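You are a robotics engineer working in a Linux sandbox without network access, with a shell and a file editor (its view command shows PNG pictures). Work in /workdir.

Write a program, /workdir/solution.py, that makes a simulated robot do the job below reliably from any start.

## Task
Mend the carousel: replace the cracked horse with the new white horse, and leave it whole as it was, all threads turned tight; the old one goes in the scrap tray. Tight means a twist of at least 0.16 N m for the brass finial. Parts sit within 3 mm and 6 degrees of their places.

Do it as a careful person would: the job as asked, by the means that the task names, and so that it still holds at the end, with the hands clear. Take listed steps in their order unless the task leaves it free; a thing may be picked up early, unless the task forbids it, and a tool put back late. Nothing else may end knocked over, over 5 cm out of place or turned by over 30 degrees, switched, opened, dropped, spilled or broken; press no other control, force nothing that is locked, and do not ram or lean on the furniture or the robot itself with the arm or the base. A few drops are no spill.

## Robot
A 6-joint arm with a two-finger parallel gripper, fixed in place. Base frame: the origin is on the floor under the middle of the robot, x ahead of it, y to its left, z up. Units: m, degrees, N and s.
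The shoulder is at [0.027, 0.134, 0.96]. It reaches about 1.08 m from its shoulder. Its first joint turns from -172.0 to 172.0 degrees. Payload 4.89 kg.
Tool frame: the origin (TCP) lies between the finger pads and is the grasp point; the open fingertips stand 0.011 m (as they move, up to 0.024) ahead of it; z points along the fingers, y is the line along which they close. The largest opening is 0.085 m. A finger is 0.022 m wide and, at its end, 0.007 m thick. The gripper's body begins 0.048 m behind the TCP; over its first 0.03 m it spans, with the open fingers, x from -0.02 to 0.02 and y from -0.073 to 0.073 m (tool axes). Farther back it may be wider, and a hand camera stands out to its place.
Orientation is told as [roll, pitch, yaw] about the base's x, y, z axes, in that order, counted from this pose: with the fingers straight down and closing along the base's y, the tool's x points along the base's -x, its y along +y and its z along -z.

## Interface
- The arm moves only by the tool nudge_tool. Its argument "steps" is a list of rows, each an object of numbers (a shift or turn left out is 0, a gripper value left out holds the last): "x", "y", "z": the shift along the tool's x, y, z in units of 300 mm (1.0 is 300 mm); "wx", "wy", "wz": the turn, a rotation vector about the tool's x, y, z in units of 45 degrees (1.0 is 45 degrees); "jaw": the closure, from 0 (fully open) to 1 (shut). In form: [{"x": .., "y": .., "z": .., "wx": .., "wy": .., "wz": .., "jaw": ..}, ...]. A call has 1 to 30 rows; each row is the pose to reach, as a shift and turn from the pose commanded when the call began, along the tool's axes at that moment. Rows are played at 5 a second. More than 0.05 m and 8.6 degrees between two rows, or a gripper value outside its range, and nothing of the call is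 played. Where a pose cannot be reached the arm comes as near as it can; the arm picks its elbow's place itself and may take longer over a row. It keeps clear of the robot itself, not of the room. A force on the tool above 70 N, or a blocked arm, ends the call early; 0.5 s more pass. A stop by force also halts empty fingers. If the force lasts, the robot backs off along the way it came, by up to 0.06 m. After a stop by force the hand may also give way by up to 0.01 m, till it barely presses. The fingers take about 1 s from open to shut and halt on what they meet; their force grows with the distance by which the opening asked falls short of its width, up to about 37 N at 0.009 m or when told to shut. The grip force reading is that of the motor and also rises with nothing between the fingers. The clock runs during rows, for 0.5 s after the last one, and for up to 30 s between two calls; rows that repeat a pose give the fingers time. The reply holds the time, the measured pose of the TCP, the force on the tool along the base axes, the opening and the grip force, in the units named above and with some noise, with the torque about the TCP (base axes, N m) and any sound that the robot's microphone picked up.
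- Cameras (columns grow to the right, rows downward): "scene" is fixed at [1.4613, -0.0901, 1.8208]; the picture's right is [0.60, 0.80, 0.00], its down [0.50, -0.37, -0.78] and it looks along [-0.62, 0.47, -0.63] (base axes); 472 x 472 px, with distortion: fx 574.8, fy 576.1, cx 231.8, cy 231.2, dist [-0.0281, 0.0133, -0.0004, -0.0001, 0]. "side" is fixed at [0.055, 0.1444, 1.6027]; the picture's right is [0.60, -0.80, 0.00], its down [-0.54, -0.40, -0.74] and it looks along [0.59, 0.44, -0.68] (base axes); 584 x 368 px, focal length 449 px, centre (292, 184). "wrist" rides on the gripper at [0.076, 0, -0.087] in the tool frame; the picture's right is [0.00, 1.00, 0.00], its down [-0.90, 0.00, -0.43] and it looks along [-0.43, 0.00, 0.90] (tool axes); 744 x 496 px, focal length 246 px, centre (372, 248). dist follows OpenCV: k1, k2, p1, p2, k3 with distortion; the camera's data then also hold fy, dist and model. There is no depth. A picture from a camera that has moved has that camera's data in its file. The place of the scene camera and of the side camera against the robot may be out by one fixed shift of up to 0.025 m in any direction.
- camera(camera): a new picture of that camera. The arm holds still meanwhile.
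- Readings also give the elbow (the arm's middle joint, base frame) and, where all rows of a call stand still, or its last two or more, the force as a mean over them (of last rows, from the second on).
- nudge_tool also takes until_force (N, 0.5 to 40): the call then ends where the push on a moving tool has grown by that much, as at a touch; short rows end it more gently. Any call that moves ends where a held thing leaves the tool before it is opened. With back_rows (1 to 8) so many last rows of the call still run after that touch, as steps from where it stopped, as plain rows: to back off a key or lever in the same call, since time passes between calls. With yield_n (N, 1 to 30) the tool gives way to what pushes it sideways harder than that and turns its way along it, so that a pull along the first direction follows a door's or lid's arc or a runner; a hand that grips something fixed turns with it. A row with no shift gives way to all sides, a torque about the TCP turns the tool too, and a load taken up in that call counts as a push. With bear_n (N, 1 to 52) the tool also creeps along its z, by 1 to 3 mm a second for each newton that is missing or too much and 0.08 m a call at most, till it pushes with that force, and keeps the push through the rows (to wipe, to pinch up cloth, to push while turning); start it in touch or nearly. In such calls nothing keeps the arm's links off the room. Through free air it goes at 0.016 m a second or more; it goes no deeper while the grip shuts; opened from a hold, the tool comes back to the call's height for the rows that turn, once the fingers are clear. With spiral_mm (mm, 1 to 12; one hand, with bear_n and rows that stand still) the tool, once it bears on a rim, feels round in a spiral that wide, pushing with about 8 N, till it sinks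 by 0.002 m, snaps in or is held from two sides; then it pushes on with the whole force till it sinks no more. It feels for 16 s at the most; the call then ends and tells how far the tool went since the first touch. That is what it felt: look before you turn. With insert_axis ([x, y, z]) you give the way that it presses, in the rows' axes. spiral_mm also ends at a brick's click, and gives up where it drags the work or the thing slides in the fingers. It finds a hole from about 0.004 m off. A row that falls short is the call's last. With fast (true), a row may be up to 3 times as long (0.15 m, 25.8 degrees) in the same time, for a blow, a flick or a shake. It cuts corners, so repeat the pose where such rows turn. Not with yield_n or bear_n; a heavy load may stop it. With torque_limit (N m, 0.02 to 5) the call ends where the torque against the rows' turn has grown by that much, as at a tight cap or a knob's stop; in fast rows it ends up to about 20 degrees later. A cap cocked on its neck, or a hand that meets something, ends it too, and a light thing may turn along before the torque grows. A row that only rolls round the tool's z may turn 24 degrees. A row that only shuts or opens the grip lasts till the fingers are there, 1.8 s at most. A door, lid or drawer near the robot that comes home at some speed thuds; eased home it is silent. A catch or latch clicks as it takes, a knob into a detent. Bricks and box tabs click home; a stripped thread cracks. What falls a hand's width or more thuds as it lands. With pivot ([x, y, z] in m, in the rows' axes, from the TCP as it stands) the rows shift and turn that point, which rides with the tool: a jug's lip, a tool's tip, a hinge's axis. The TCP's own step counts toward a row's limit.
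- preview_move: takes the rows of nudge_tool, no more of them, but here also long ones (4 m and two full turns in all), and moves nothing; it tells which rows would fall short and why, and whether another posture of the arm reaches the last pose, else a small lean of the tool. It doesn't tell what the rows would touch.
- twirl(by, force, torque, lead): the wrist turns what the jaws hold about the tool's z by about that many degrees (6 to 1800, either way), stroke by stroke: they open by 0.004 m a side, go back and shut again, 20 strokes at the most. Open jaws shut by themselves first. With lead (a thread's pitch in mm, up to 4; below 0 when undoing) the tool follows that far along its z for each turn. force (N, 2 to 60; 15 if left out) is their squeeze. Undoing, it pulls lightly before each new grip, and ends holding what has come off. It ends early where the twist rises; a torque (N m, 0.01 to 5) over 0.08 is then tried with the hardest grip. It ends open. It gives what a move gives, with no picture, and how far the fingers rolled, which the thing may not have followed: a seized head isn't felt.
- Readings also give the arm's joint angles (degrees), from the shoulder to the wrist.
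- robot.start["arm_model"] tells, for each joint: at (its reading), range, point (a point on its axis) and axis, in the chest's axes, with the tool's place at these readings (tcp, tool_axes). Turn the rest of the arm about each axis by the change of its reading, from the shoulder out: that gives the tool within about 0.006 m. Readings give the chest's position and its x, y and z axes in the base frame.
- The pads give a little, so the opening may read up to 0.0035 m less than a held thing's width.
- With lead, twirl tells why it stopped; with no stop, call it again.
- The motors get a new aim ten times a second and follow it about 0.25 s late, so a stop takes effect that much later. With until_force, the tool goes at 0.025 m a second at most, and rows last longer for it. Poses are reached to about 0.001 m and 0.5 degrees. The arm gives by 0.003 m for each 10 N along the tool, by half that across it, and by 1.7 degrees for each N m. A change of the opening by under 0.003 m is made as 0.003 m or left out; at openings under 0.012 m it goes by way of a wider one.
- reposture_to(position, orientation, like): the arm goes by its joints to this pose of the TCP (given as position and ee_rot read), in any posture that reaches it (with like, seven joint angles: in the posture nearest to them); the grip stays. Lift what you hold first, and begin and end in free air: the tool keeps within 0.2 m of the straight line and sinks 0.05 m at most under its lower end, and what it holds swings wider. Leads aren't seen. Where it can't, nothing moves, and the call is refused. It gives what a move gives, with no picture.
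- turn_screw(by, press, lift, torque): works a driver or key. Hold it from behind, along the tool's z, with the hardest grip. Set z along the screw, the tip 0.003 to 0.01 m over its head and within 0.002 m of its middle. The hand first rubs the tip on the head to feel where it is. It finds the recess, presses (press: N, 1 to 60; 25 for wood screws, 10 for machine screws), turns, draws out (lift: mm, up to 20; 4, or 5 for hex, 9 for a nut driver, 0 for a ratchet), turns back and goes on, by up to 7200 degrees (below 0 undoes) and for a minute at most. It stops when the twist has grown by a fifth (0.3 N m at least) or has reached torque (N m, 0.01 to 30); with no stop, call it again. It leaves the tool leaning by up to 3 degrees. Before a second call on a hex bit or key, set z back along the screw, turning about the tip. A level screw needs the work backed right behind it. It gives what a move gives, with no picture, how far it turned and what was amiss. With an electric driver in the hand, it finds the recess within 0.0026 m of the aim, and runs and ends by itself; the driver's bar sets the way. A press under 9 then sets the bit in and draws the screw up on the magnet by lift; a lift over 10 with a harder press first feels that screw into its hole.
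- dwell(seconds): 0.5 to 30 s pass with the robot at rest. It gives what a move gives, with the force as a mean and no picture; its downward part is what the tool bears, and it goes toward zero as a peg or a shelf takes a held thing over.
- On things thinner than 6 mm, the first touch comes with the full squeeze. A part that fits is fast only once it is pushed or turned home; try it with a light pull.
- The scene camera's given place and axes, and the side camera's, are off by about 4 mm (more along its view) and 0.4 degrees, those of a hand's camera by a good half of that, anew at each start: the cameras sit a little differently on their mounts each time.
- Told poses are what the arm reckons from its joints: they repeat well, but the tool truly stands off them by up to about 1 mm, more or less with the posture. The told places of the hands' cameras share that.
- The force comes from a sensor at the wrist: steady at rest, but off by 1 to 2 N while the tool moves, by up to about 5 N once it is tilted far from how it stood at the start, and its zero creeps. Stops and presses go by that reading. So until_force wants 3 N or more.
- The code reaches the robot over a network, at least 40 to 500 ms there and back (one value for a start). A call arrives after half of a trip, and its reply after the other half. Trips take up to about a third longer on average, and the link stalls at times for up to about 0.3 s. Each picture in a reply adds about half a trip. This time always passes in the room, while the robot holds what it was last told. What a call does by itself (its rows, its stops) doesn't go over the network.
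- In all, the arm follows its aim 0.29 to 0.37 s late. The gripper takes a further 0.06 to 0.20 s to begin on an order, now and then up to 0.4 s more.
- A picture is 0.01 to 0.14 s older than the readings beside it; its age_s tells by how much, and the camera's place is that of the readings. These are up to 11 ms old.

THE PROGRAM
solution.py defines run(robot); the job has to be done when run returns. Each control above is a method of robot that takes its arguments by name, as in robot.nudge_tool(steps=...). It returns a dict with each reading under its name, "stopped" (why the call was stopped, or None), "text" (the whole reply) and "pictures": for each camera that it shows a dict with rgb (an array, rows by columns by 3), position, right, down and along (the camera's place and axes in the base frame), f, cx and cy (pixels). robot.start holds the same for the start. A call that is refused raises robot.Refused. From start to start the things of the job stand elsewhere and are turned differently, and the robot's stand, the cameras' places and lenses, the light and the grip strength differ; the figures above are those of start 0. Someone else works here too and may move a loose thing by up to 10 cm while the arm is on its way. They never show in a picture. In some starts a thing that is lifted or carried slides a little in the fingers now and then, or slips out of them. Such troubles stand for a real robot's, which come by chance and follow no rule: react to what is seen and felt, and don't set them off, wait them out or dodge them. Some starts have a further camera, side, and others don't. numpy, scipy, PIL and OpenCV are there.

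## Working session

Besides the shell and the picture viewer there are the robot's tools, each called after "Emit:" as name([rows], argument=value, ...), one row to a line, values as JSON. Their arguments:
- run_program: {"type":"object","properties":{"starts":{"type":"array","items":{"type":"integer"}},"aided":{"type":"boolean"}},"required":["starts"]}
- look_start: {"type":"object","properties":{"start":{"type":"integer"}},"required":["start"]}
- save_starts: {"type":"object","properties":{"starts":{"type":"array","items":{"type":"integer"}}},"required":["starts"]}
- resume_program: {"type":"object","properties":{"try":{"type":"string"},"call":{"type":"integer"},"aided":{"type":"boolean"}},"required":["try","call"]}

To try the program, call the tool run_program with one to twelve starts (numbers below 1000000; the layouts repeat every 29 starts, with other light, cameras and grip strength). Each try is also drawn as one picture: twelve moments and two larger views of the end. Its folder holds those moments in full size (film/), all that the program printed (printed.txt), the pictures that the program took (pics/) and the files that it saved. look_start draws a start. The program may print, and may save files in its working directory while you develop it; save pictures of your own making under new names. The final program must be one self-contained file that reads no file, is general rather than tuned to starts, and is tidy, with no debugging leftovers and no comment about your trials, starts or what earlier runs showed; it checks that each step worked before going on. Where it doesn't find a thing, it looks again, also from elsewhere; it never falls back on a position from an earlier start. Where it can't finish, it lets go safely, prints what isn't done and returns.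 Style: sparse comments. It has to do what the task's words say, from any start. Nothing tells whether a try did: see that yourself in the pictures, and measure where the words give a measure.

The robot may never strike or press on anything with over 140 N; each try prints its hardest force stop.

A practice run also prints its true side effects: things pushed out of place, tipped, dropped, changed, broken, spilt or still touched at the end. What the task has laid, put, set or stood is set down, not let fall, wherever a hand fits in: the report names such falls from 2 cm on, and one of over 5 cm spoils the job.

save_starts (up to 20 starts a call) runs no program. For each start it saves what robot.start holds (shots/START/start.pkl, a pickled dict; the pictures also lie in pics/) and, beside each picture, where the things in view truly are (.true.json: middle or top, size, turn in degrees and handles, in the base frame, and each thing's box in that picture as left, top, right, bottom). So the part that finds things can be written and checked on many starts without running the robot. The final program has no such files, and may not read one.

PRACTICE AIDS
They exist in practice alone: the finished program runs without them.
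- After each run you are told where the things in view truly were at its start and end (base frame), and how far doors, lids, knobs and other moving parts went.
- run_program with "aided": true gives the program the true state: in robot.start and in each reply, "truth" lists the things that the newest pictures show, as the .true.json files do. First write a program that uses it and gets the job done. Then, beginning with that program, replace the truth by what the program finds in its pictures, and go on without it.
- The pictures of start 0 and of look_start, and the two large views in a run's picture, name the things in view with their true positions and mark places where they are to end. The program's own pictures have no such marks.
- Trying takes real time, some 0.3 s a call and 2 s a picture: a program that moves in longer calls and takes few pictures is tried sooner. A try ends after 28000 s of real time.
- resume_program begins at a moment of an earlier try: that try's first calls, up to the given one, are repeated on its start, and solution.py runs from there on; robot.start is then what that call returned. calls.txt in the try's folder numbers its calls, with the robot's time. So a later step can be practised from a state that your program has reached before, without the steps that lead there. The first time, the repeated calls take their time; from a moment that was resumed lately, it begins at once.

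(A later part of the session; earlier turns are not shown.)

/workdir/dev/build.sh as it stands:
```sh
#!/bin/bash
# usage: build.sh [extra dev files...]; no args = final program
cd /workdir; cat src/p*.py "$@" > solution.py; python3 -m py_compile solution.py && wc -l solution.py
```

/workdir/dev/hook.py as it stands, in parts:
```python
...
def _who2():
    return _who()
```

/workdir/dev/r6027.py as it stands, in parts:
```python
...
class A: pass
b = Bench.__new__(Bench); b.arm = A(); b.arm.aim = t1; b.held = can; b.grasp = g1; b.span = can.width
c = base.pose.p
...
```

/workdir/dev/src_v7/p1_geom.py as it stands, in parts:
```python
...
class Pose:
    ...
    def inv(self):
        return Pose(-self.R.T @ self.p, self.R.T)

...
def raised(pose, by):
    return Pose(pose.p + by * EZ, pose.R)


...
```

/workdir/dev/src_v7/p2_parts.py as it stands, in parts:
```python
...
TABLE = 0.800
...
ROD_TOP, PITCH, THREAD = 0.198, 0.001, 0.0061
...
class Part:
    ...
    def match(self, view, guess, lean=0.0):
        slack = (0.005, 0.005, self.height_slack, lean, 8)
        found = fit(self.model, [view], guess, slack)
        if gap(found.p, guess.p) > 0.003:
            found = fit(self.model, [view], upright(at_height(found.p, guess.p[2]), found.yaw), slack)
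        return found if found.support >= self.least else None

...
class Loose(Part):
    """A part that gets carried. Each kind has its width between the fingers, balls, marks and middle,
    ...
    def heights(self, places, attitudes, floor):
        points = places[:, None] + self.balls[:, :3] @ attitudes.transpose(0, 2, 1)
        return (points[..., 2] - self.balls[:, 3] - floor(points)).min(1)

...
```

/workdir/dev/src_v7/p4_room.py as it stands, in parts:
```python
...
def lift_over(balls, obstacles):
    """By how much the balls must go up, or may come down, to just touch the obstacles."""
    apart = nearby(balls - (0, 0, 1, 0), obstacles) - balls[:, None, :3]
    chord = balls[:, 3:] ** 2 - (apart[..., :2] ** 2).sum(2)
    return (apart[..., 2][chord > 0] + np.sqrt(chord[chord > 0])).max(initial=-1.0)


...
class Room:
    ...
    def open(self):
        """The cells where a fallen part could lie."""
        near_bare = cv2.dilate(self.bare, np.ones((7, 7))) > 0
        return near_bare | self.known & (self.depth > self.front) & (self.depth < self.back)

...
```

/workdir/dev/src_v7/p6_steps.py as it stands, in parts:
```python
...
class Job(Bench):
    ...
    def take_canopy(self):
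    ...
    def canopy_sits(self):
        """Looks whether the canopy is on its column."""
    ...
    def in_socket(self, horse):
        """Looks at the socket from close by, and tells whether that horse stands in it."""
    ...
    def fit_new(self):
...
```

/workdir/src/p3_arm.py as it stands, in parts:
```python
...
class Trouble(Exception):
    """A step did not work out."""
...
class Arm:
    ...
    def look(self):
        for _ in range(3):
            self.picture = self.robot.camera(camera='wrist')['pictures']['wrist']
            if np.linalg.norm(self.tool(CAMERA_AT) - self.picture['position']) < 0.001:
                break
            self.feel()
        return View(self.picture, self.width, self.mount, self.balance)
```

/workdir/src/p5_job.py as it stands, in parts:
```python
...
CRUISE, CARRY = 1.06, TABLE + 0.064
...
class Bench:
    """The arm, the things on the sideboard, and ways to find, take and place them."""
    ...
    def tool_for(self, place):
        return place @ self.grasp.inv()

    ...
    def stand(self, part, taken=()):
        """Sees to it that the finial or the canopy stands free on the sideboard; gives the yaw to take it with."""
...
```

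View /tmp/sheet.png

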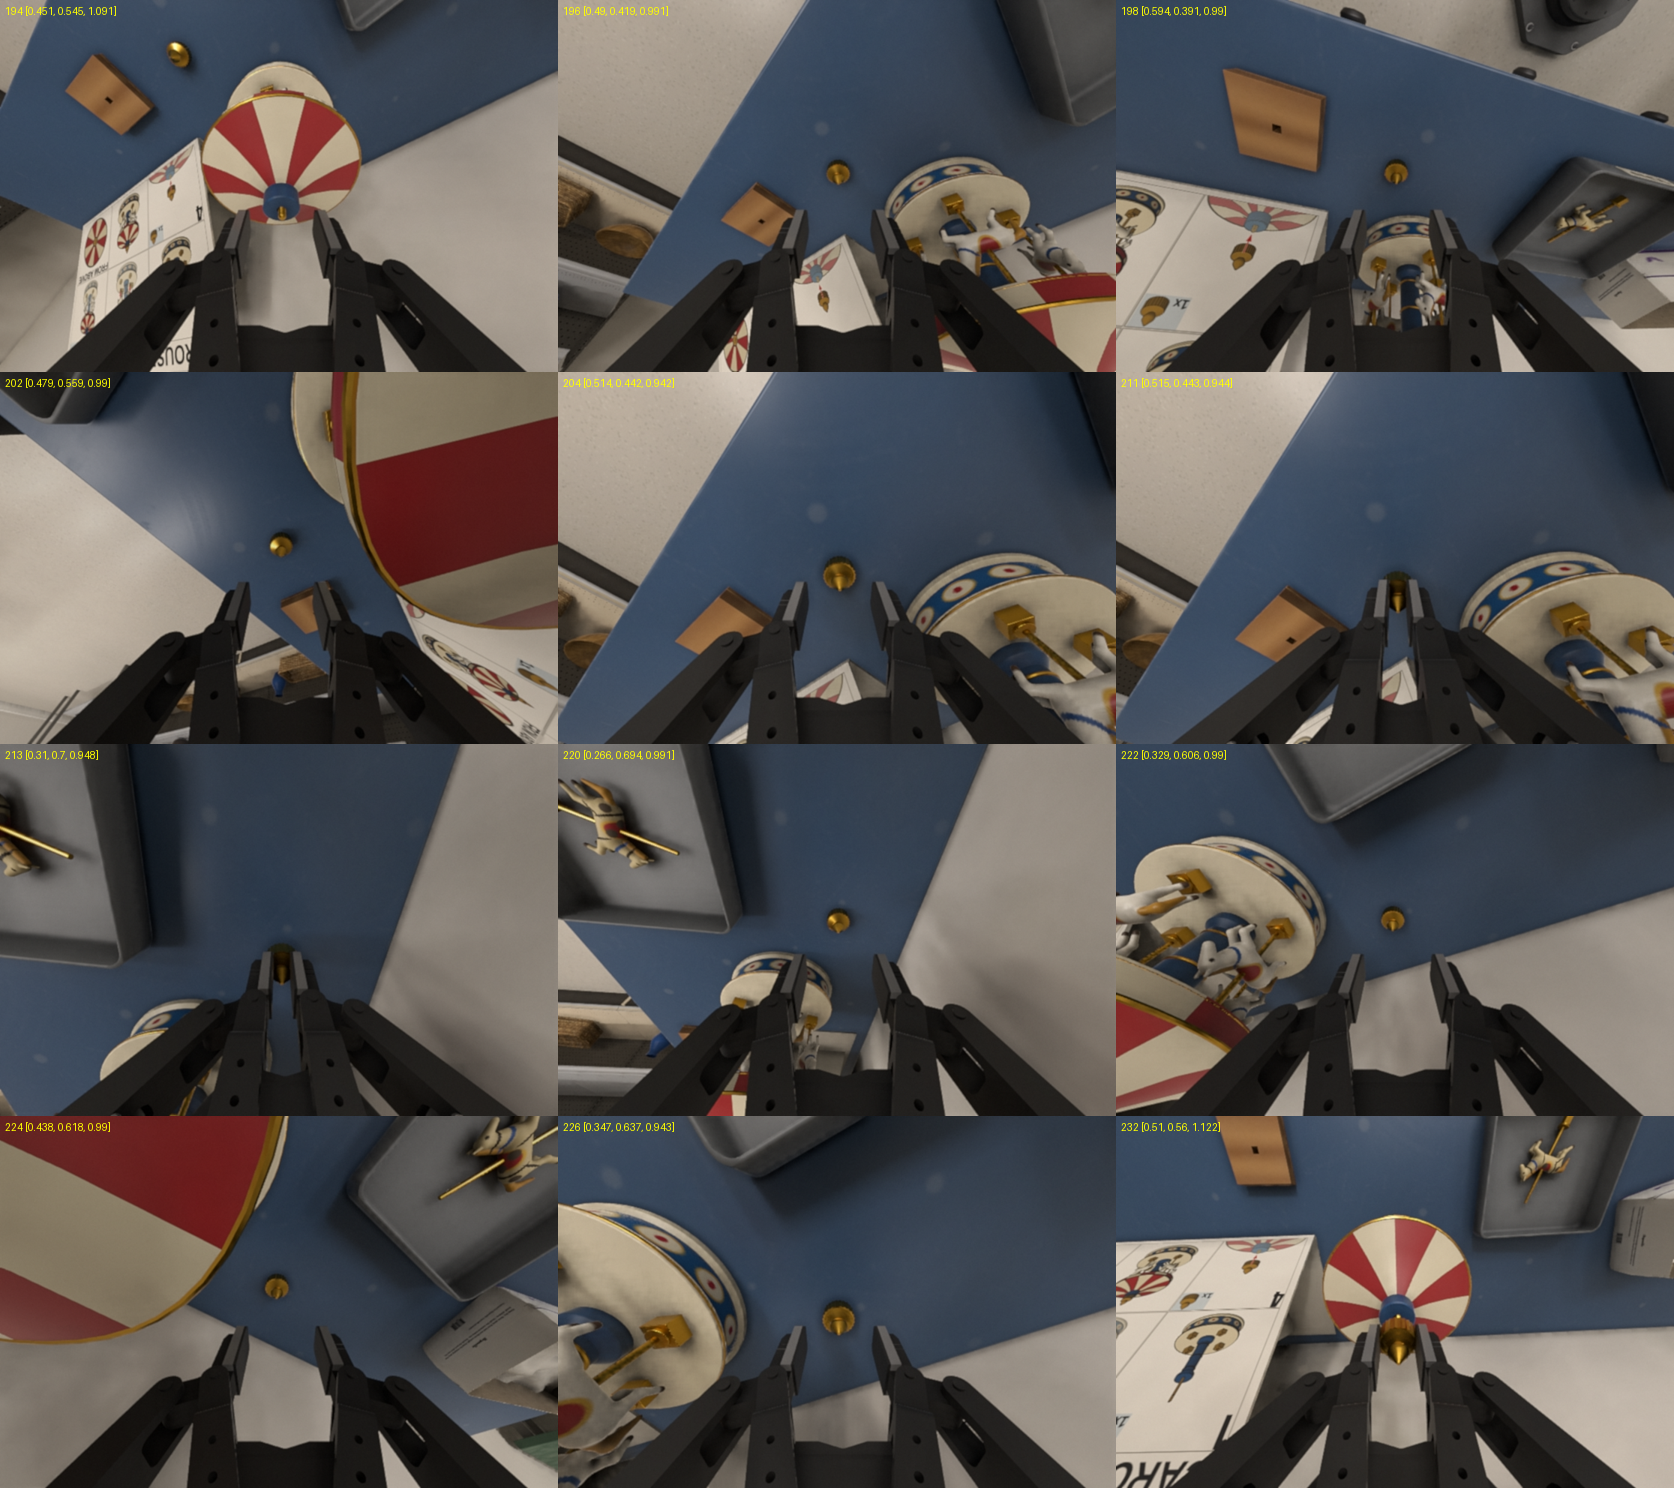

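```bash
cd /workdir && cat > dev/moves.py <<'E'
import glob, re, numpy as np
n = 0
for f in sorted(glob.glob('runs/0*/printed.txt')):
    t = open(f).read()
    if 'SPOT' not in t or 'INJECT' in t: continue
    n += 1; last = {}; when = ''
    for l in t.split('\n'):
        if l.startswith('LOOK'): when = ' '.join(l.split()[2:5])
        m = re.match(r'SPOT (carousel|tray|block|canopy|finial) \S* ?\[([^\]]*)\]', l)
        if l.startswith('HAND'): last.pop(l.split()[1], None)
        if m:
            p = np.array(m.group(2).split(), float); k = m.group(1)
            if k in last and np.hypot(*(p - last[k][0])[:2]) > 15: print(f.split('/')[1], k, round(np.hypot(*(p - last[k][0])[:2])), 'between', last[k][1], 'and', when)
            last[k] = p, when
print(n, 'logs')
E
python3 dev/moves.py | cut -c1-200 | tail -50
```

```text
019_start2 finial 65 between #78 149.8 remove_finial.look and #170 320.3 screw_on.bring_finial.sight.look
020_start11 canopy 87 between #134 239.3 close_canopy.take_canopy.search and #136 244.0 close_canopy.take_canopy.sight.look
020_start6 finial 73 between #79 150.7 remove_finial.look and #179 342.1 screw_on.bring_finial.sight.look
025_start36 canopy 69 between #131 267.8 close_canopy.take_canopy.search and #133 273.0 close_canopy.take_canopy.sight.look
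025_start38 finial 69 between #69 131.8 remove_finial.look and #163 305.2 screw_on.take_finial.sight.look
026_start31 canopy 31 between #141 256.8 close_canopy.take_canopy.search and #143 261.8 close_canopy.take_canopy.sight.look
026_start39 finial 38 between #178 324.7 screw_on.take_finial.sight.look and #193 358.3 screw_on.take_finial.sight.look
026_start43 finial 56 between #72 139.9 remove_finial.look and #167 331.8 screw_on.take_finial.sight.look
028_start67 canopy 66 between #145 314.7 close_canopy.take_canopy.sight.look and #153 332.6 close_canopy.canopy_sits.look
029_start62 canopy 53 between #137 238.5 close_canopy.take_canopy.search and #139 243.2 close_canopy.take_canopy.sight.look
031_start76 canopy 82 between #136 240.5 close_canopy.take_canopy.search and #138 245.3 close_canopy.take_canopy.sight.look
031_start84 finial 64 between #82 150.5 remove_finial.look and #183 346.3 screw_on.take_finial.sight.search
036_start1998 canopy 30 between #151 258.6 close_canopy.take_canopy.search and #153 263.6 close_canopy.take_canopy.sight.look
036_start1999 finial 26 between #172 300.8 screw_on.take_finial.sight.look and #190 336.6 screw_on.take_finial.sight.look
036_start2000 canopy 61 between #140 247.4 close_canopy.take_canopy.search and #142 252.4 close_canopy.take_canopy.sight.look
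036_start2006 canopy 48 between #148 250.9 close_canopy.take_canopy.search and #150 255.7 close_canopy.take_canopy.sight.look
038_start2009 tray 28 between #75 129.7 remove_canopy.take_canopy.search and #125 217.8 scrap_old.search
038_start2009 tray 66 between #125 217.8 scrap_old.search and #127 223.6 scrap_old.look
038_start76 canopy 55 between #158 261.1 close_canopy.take_canopy.search and #160 265.8 close_canopy.take_canopy.sight.look
041_start3014 canopy 30 between #181 312.7 close_canopy.take_canopy.sight.look and #191 331.8 close_canopy.canopy_sits.look
041_start3017 finial 97 between #76 154.4 remove_finial.look and #184 373.8 screw_on.take_finial.sight.search
138 logs
```

```bash
cd /workdir && cat > /tmp/e.py <<'E'
from dev.ed import sub
sub(5, "CRUISE, CARRY = 1.06, TABLE + 0.064\n", "CRUISE, CARRY, SLIDE = 1.06, TABLE + 0.064, 0.013\n")
sub(5, '''        """Takes the held part to the tool pose, no higher than what stands on the way calls for."""
        arm = self.arm
''', '''        """Takes the held part to the tool pose: over what stands on the way, with room to slide in the fingers."""
        arm, slack = self.arm, SLIDE * (3 if self.astray else 1)
''')
sub(5, '''            way.append(tool)
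            heights.append(tool.p[2] + np.clip(lift_over(balls, obstacles), sunk + 0.008, sunk + ROD_TOP - 0.005))
''', '''            lift = min(lift_over(balls, obstacles), sunk + ROD_TOP - 0.005) + slack
            way.append(tool)
            heights.append(tool.p[2] + max(lift, sunk + 0.008))
''')
sub(6, '''        if canopy.fallen:
            if not self.held and self.canopy_sits():
                return
            self.stand(canopy)
        if not self.held:
            self.take_canopy()
        self.look()

        def above''', '''        if canopy.fallen or self.held and self.astray:
            if not self.held and self.canopy_sits():
                return
            self.stand(canopy)
            if not self.in_socket(self.new):
                self.fit_new()
        if not self.held:
            self.take_canopy()
        self.look()

        def above''')
E
PYTHONPATH=. python3 /tmp/e.py && dev/build.sh && python3 dev/lint.py; sed -i 's/^b = Bench.__new__(Bench);/b = Bench.__new__(Bench); b.astray = False;/' dev/r6027.py; python3 -m dev.r6027 | tail -20; cat dev/st.py
```

```text
2002 solution.py
unused run
attrs stored never loaded set()
base [0.60026299 0.62165362 0.80107708] 6.704327237381082 0.7123287671232876
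  dist 0.187 z 0.0231 lean 0.7 near-hem dz -0.1751  spare 0.0435
  dist 0.170 z 0.0209 lean 0.7 near-hem dz -0.1774  spare 0.0542
  dist 0.167 z 0.0449 lean 0.7 near-hem dz -0.1534  spare 0.0517
  dist 0.163 z 0.0690 lean 0.7 near-hem dz -0.1294  spare 0.0484
  dist 0.160 z 0.0930 lean 0.7 near-hem dz -0.1053  spare 0.0444
  dist 0.157 z 0.1170 lean 0.7 near-hem dz -0.0813  spare 0.0396
  dist 0.153 z 0.1411 lean 0.7 near-hem dz -0.0573  spare 0.0340
  dist 0.145 z 0.1545 lean 0.7 near-hem dz -0.0439  spare 0.0344
  dist 0.137 z 0.1679 lean 0.7 near-hem dz -0.0305  spare 0.0344
  dist 0.120 z 0.1679 lean 0.7 near-hem dz -0.0304  spare 0.0437
  dist 0.111 z 0.1928 lean 0.6 near-hem dz -0.0054  spare 0.0388
  dist 0.103 z 0.2178 lean 0.6 near-hem dz 0.0195  spare 0.0330
  dist 0.086 z 0.2188 lean 0.7 near-hem dz 0.0205  spare 0.0413
  dist 0.069 z 0.2188 lean 0.7 near-hem dz 0.0204  spare 0.0497
  dist 0.053 z 0.2188 lean 0.7 near-hem dz 0.0204  spare 0.0579
  dist 0.036 z 0.2129 lean 0.7 near-hem dz 0.0144  spare 0.0685
  dist 0.019 z 0.2129 lean 0.7 near-hem dz 0.0143  spare 0.0763
  dist 0.002 z 0.2129 lean 0.7 near-hem dz 0.0144  spare 0.0838
  dist 0.002 z 0.2113 lean 0.7 near-hem dz 0.0128  spare 0.0845
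import sys,re,glob
def story(run,maxn=22,skip=()):
    out=[]; miss=0
    for i,l in enumerate(open(f'/workdir/runs/{run}/printed.txt'),1):
        l=l.rstrip(); s=None
        m=re.match(r"SIGHTINGS (.*?) \['(v\d+)'.*?near \[(.*?)\] (?:([\d.]+) \[(.*?)\] lean (\d+) course (-?\d+))?.*?(?:TRUE \[(.*?)\] yaw \S+ tilt (\d+).*)?$",l)
        if m:
            if m[1] in skip: continue
            f=lambda t:','.join(x.strip('.') for x in t.split()) if t else ''
            tr=','.join(str(round(float(x)*1000)) for x in m[8].split(',')) if m[8] else ''
            if not m[4] or float(m[4])<0.35:
                miss+=1
                if miss>1: continue
            else: miss=0
            s=f'see {m[1]} {m[2]} near {f(m[3])}: {m[4]} {f(m[5])} l{m[6]} c{m[7]} T {tr} l{m[9]}'
        elif l.startswith('LAY'):
            m=re.match(r'LAY (.*?) \[(.*?)\].*lean (\S+).*course (\S+)',l)
            if m[1] in skip: continue
            s=f'lay {m[1]} {",".join(str(round(float(x))) for x in m[2].split())} l{float(m[3]):.0f} c{m[4]}'
        elif l.startswith('INJECT'): s=l[:130]
        elif l.startswith('Could') and 'injected' not in l: s=l.replace('; the commanded pose is now the measured one','')[:130]; miss=0
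        elif re.match(r'Traceback|\w*Error|Not done|The carousel is|.*leant|.*hardest',l): s=l[:200]
        if s: out.append(f'{i}: {s}')
    print('==',run); print('\n'.join(out if len(out)<=maxn else out[:maxn-1]+['...',out[-1]]))
if __name__=='__main__':
    import os
    for d in sorted(glob.glob(f'/workdir/runs/{sys.argv[1]}')+glob.glob(f'/workdir/runs/{sys.argv[1]}_start*'),key=lambda s:int(s.split('start')[1])):
        story(os.path.basename(d),int(sys.argv[2]) if len(sys.argv)>2 else 22,sys.argv[3:])
```

```bash
cd /workdir && cat > dev/emu.py <<'E'

# ======== dev: emulated slide and unrecognised canopy
_st = dict(slid=False, blind=False, done=False)
_carry = Bench.carry
def _carry2(self, target):
    if self.held is self.canopy and 'close_canopy' in _who2() and not _st['slid']:
        _st['slid'] = True
        place = target @ self.grasp
        self.grasp = self.arm.tool.inv() @ raised(self.arm.tool @ self.grasp, 0.011)
        target = self.tool_for(place); print('EMU slide')
    _carry(self, target)
Bench.carry = _carry2
_seat = Bench.seat
def _seat2(self, place, depth, holder):
    if self.held is self.canopy and not _st['done'] and int(self.arm.robot.start['position'][0] * 1e4) % 3:
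        _st['done'] = _st['blind'] = self.astray = True; print('EMU astray')
        raise Trouble('the canopy has shifted in the fingers')
    _seat(self, place, depth, holder)
Bench.seat = _seat2
_inh3 = Loose.in_hand
Loose.in_hand = lambda self, view, guess, pinch: None if _st['blind'] else _inh3(self, view, guess, pinch)
_rel = Bench.release
def _rel2(self):
    _st['blind'] = False; _rel(self)
Bench.release = _rel2
E
dev/build.sh dev/hook.py dev/emu.py
```

```text
2117 solution.py
```

Emit:
run_program(starts=[6027,0,9,22,20,15], aided=true)

```text
start 6027: the program ran to its end; ended at 562 s after 265 calls; force stops 0; side effects: none; picture: runs/057_start6027/film.png
truly, at the start (base frame, m): carousel base middle [0.6, 0.625, 0.899], turned 6.0 degrees; white horse middle [0.797, 0.559, 0.855], turned 28.0 degrees; white horse middle [0.649, 0.631, 0.891], turned 96.0 degrees; white horse middle [0.593, 0.675, 0.891], turned -174.0 degrees; white horse middle [0.55, 0.619, 0.891], turned -84.0 degrees; striped canopy middle [0.6, 0.625, 0.961], turned 6.0 degrees; brass finial middle [0.6, 0.625, 1.004], turned 6.0 degrees; cracked horse middle [0.606, 0.575, 0.891], turned 6.0 degrees; scrap tray top [0.405, 0.615, 0.804], turned 0.0 degrees; tissue box middle [0.149, 0.679, 0.836], turned 18.0 degrees
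truly, at the end (base frame, m): carousel base middle [0.6, 0.625, 0.899], turned 6.0 degrees; white horse middle [0.606, 0.575, 0.891], turned 6.0 degrees; white horse middle [0.649, 0.631, 0.891], turned 96.0 degrees; white horse middle [0.594, 0.675, 0.891], turned -174.0 degrees; white horse middle [0.55, 0.619, 0.891], turned -84.0 degrees; striped canopy middle [0.6, 0.625, 0.961], turned 6.0 degrees; brass finial middle [0.6, 0.625, 1.004], turned 76.0 degrees; cracked horse middle [0.399, 0.62, 0.811], turned -113.0 degrees; scrap tray top [0.405, 0.615, 0.804], turned 0.0 degrees; scrap tray middle [0.405, 0.615, 0.817], turned 0.0 degrees
truly, parts that move: top wrapping sideboard drawer slides from 0 (shut) to 308 (open) mm: 0 at the start, 0 to 0 on the way, 0 at the end; middle wrapping sideboard drawer slides from 0 (shut) to 308 (open) mm: 0 at the start, 0 to 0 on the way, 0 at the end
                                                                                                                                                                                                                                                                                                                                                                                                                                                                                                                                                                                                                                                                                                                                                                                                                                                                                                                                                                                                                                                                                                                                                                                                                                                                                                                                                                                                                                                                                                                                       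                                                                                                                                                                                                                                                                                                                                                                                                                                                                                                                                                                                                                                                                                                                                                                                                                                                                                                                                                                                                                                                           .

start 0: the program ran to its end; ended at 424 s after 252 calls; force stops 0; side effects: none; picture: runs/057_start0/film.png
truly, at the start (base frame, m): carousel base middle [0.573, 0.685, 0.899], turned -23.0 degrees; white horse middle [0.722, 0.509, 0.855], turned -32.0 degrees; white horse middle [0.619, 0.666, 0.891], turned 67.0 degrees; white horse middle [0.592, 0.731, 0.891], turned 157.0 degrees; white horse middle [0.526, 0.704, 0.891], turned -113.0 degrees; striped canopy middle [0.573, 0.685, 0.961], turned -23.0 degrees; brass finial middle [0.573, 0.685, 1.004], turned -23.0 degrees; cracked horse middle [0.554, 0.639, 0.891], turned -23.0 degrees; scrap tray top [0.355, 0.565, 0.804], turned 0.0 degrees
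truly, at the end (base frame, m): carousel base middle [0.572, 0.685, 0.899], turned -23.0 degrees; white horse middle [0.553, 0.639, 0.891], turned -24.0 degrees; white horse middle [0.618, 0.666, 0.891], turned 67.0 degrees; white horse middle [0.591, 0.731, 0.891], turned 157.0 degrees; white horse middle [0.526, 0.704, 0.891], turned -113.0 degrees; striped canopy middle [0.572, 0.685, 0.961], turned -24.0 degrees; brass finial middle [0.572, 0.685, 1.004], turned 7.0 degrees; cracked horse middle [0.354, 0.56, 0.811], turned -21.0 degrees; scrap tray top [0.355, 0.565, 0.804], turned 0.0 degrees; scrap tray middle [0.355, 0.565, 0.817], turned 0.0 degrees; wooden block middle [0.722, 0.51, 0.808], turned -32.0 degrees
truly, parts that move: top wrapping sideboard drawer slides from 0 (shut) to 308 (open) mm: 0 at the start, 0 to 0 on the way, 0 at the end; middle wrapping sideboard drawer slides from 0 (shut) to 308 (open) mm: 0 at the start, 0 to 0 on the way, 0 at the end
                                                                                                                                                                                                                                                                                                                                                                                                                                                                                                                                                                                                                                                                                                                                                                                                                                                                                                                                                                                                                                                                                                                                                                                                                                                                                                                                                                                                                                                            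                                                                                                                                                                                                                                                                                                                                                                                                                                                                                                                                                                                                                                                                                                                                                                                                                                                                                                                                                                                                                                                                                                                                      .

start 9: the program ran to its end; ended at 432 s after 237 calls; force stops 0; side effects: none; picture: runs/057_start9/film.png
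truly, at the start (base frame, m): carousel base middle [0.522, 0.709, 0.899], turned 23.0 degrees; white horse middle [0.74, 0.655, 0.855], turned -22.0 degrees; white horse middle [0.568, 0.73, 0.891], turned 113.0 degrees; white horse middle [0.476, 0.689, 0.891], turned -67.0 degrees; striped canopy middle [0.522, 0.709, 0.961], turned 23.0 degrees; brass finial middle [0.522, 0.709, 1.004], turned 23.0 degrees; cracked horse middle [0.542, 0.664, 0.891], turned 23.0 degrees; scrap tray top [0.305, 0.715, 0.804], turned 0.0 degrees
truly, at the end (base frame, m): carousel base middle [0.522, 0.71, 0.899], turned 23.0 degrees; white horse middle [0.542, 0.664, 0.891], turned 22.0 degrees; white horse middle [0.568, 0.73, 0.891], turned 113.0 degrees; white horse middle [0.476, 0.69, 0.891], turned -67.0 degrees; striped canopy middle [0.522, 0.709, 0.961], turned 23.0 degrees; brass finial middle [0.522, 0.71, 1.004], turned 90.0 degrees; cracked horse middle [0.312, 0.719, 0.811], turned 124.0 degrees; scrap tray top [0.305, 0.715, 0.804], turned 0.0 degrees; scrap tray middle [0.305, 0.715, 0.817], turned 0.0 degrees
truly, parts that move: top wrapping sideboard drawer slides from 0 (shut) to 308 (open) mm: 0 at the start, 0 to 0 on the way, 0 at the end
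                                                                                                                                                                                                                                                                                                                                                                                                                                                                                                                                                                                                                                                                                                                                                                                                                                                                                                                                                                                                                                                                                                                                                                                                                                                                                                                                                                                                                                                                                                                                                                                                                                                                                                                                                                                                                                                                                                                                                                                                                                                                                                                                                                                                                                                                                                                                                                                                                                                                                                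                                                                                                  .

start 22: the program ran to its end; ended at 477 s after 279 calls; force stops 0; side effects: none; picture: runs/057_start22/film.png
truly, at the start (base frame, m): carousel base middle [0.614, 0.634, 0.899], turned -37.0 degrees; white horse middle [0.81, 0.533, 0.855], turned 18.0 degrees; white horse middle [0.654, 0.604, 0.891], turned 53.0 degrees; white horse middle [0.643, 0.674, 0.891], turned 143.0 degrees; white horse middle [0.574, 0.663, 0.891], turned -127.0 degrees; striped canopy middle [0.614, 0.634, 0.961], turned -37.0 degrees; brass finial middle [0.614, 0.634, 1.004], turned -37.0 degrees; cracked horse middle [0.584, 0.593, 0.891], turned -37.0 degrees; scrap tray top [0.405, 0.565, 0.804], turned 0.0 degrees; scrap tray middle [0.405, 0.565, 0.817], turned 0.0 degrees; tissue box middle [0.149, 0.629, 0.836], turned 18.0 degrees
truly, at the end (base frame, m): carousel base middle [0.614, 0.633, 0.899], turned -37.0 degrees; white horse middle [0.584, 0.593, 0.891], turned -38.0 degrees; white horse middle [0.654, 0.604, 0.891], turned 53.0 degrees; white horse middle [0.643, 0.674, 0.891], turned 143.0 degrees; striped canopy middle [0.614, 0.633, 0.961], turned 22.0 degrees; brass finial middle [0.614, 0.633, 1.004], turned 23.0 degrees; cracked horse middle [0.4, 0.557, 0.811], turned -36.0 degrees; scrap tray top [0.404, 0.564, 0.804], turned 0.0 degrees; scrap tray middle [0.404, 0.564, 0.817], turned 0.0 degrees
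truly, parts that move: top wrapping sideboard drawer slides from 0 (shut) to 308 (open) mm: 0 at the start, 0 to 0 on the way, 0 at the end; middle wrapping sideboard drawer slides from 0 (shut) to 308 (open) mm: 0 at the start, 0 to 0 on the way, 0 at the end
                                                                                                                                                                                                                                                                                                                                                                                                                                                                                                                                                                                                                                                                                                                                                                                                                                                                                                                                                                                                                                                                                                                                                                                                                                                                                                                                                                                                                                                                                                                                                                                                                                                                                                                                                                                                                                                                                                                                                                                                                                                                                                                                                                                                                          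                                                                                                                                                                                                                                                                                                                                                                        .

start 20: the program ran to its end; ended at 516 s after 283 calls; force stops 0; side effects: none; picture: runs/057_start20/film.png
truly, at the start (base frame, m): carousel base middle [0.395, 0.759, 0.899], turned 7.0 degrees; white horse middle [0.612, 0.623, 0.855], turned 0.0 degrees; white horse middle [0.445, 0.766, 0.891], turned 97.0 degrees; white horse middle [0.346, 0.752, 0.891], turned -83.0 degrees; striped canopy middle [0.395, 0.759, 0.961], turned 7.0 degrees; brass finial middle [0.395, 0.759, 1.004], turned 7.0 degrees; cracked horse middle [0.402, 0.71, 0.891], turned 7.0 degrees; scrap tray top [0.205, 0.665, 0.804], turned 0.0 degrees
truly, at the end (base frame, m): carousel base middle [0.395, 0.759, 0.899], turned 7.0 degrees; white horse middle [0.402, 0.709, 0.891], turned 7.0 degrees; white horse middle [0.444, 0.766, 0.891], turned 97.0 degrees; white horse middle [0.345, 0.752, 0.891], turned -83.0 degrees; striped canopy middle [0.395, 0.76, 0.961], turned 7.0 degrees; brass finial middle [0.395, 0.759, 1.004], turned 115.0 degrees; cracked horse middle [0.203, 0.659, 0.811], turned -35.0 degrees; scrap tray top [0.205, 0.664, 0.804], turned 0.0 degrees; scrap tray middle [0.205, 0.664, 0.817], turned 0.0 degrees
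truly, parts that move: top wrapping sideboard drawer slides from 0 (shut) to 308 (open) mm: 0 at the start, 0 to 0 on the way, 0 at the end; middle wrapping sideboard drawer slides from 0 (shut) to 308 (open) mm: 0 at the start, 0 to 0 on the way, 0 at the end
                                                                                                                                                                                                                                                                                                                                                                                                                                                                                                                                                                                                                                                                                                                                                                                                                                                                                                                                                                                                                                                                                                                                                                                                                                                                                                                                                                                                                                                                                                                                                                                                                                                                                                                                                                                                                                                                                                                                                                                                                                                                                                                                                                                                                          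                                                                                                                                                                                                                                                                                                                                                                        .

start 15: the program ran to its end; ended at 564 s after 294 calls; force stops 0; side effects: none; picture: runs/057_start15/film.png
truly, at the start (base frame, m): carousel base middle [0.424, 0.555, 0.899], turned 14.0 degrees; white horse middle [0.591, 0.492, 0.855], turned 2.0 degrees; white horse middle [0.472, 0.568, 0.891], turned 104.0 degrees; white horse middle [0.411, 0.603, 0.891], turned -166.0 degrees; white horse middle [0.376, 0.542, 0.891], turned -76.0 degrees; striped canopy middle [0.424, 0.555, 0.961], turned 14.0 degrees; brass finial middle [0.424, 0.555, 1.004], turned 14.0 degrees; cracked horse middle [0.437, 0.507, 0.891], turned 14.0 degrees; scrap tray top [0.205, 0.565, 0.804], turned 0.0 degrees
truly, at the end (base frame, m): carousel base middle [0.424, 0.556, 0.899], turned 14.0 degrees; white horse middle [0.437, 0.507, 0.891], turned 13.0 degrees; white horse middle [0.472, 0.569, 0.891], turned 104.0 degrees; white horse middle [0.41, 0.604, 0.891], turned -166.0 degrees; white horse middle [0.375, 0.542, 0.891], turned -76.0 degrees; striped canopy middle [0.423, 0.556, 0.961], turned -46.0 degrees; brass finial middle [0.424, 0.556, 1.004], turned 63.0 degrees; cracked horse middle [0.2, 0.559, 0.811], turned -25.0 degrees; scrap tray top [0.205, 0.564, 0.804], turned 0.0 degrees; scrap tray middle [0.205, 0.564, 0.817], turned 0.0 degrees; wooden block middle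 [0.59, 0.492, 0.808], turned 2.0 degrees
truly, parts that move: top wrapping sideboard drawer slides from 0 (shut) to 308 (open) mm: 0 at the start, 0 to 0 on the way, 0 at the end; middle wrapping sideboard drawer slides from 0 (shut) to 308 (open) mm: 0 at the start, 0 to 0 on the way, 0 at the end
                                                                                                                                                                                                                                                                                                                                                                                                                                                                                                                                                                                                                                                                                                                                                                                                                                                                                                                                                                                                                                                                                                                                                                                                                                                                                                                                                                                                                                                                                                                                                                                                                                                                                                                                                                                                                                                                                                                                                                                                                                                                                                                                                                                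                                                                                                                                                                                                                                                                                                                                                                                                                  .
```

```bash
cd /workdir && for d in runs/057_start*; do echo "== $d"; grep -E "^EMU|^Could|^Not done|^The carousel" $d/printed.txt | cut -c1-140; grep -A6 "EMU slide" $d/printed.txt | grep HAND | cut -c1-150; done; dev/build.sh; python3 dev/lint.py; mkdir -p dev/src_v8 && cp src/p*.py dev/src_v8/ && cp solution.py dev/final_058.py
```

```text
== runs/057_start0
EMU slide
The carousel is mended.
HAND canopy [573.8 685.3 996. ] yaw 6.4 lean 0.1 sup 0.79 moved [  0.8  -0.1 -11.1]  TRUE [0.574, 0.685, 1.024] yaw -24.0 tilt 0 z [0.996, 1.052]
== runs/057_start15
EMU slide
EMU astray
Could not put the canopy back: the canopy has shifted in the fingers.
The carousel is mended.
HAND canopy [423.5 555.2 996.5] yaw -15.7 lean 0.2 sup 0.77 moved [  0.    0.6 -11.3]  TRUE [0.424, 0.555, 1.024] yaw 14.0 tilt 0 z [0.996, 1.052]
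== runs/057_start20
EMU slide
EMU astray
Could not put the canopy back: the canopy has shifted in the fingers.
The carousel is mended.
HAND canopy [393.7 757.5 996. ] yaw -22.6 lean 0.3 sup 0.71 moved [ -0.3  -0.1 -11.1]  TRUE [0.394, 0.758, 1.025] yaw 8.0 tilt 0 z [0.996, 1.053]
== runs/057_start22
EMU slide
EMU astray
Could not put the canopy back: the canopy has shifted in the fingers.
The carousel is mended.
HAND canopy [613.5 633.7 997. ] yaw -7.2 lean 0.0 sup 0.77 moved [  0.1   0.4 -10.9]  TRUE [0.613, 0.634, 1.025] yaw -37.0 tilt 0 z [0.997, 1.053]
== runs/057_start6027
EMU slide
EMU astray
Could not put the canopy back: the canopy has shifted in the fingers.
The carousel is mended.
HAND canopy [599.9 623.8 996.6] yaw -23.9 lean 0.3 sup 0.71 moved [ -0.1  -0.2 -11. ]  TRUE [0.6, 0.624, 1.023] yaw 6.0 tilt 0 z [0.996, 1.051]
== runs/057_start9
EMU slide
The carousel is mended.
HAND canopy [522.8 708.9 996.9] yaw -7.6 lean 0.2 sup 0.78 moved [ -0.3  -0.  -11.2]  TRUE [0.522, 0.709, 1.024] yaw 23.0 tilt 0 z [0.996, 1.052]
2002 solution.py
unused run
attrs stored never loaded set()
```

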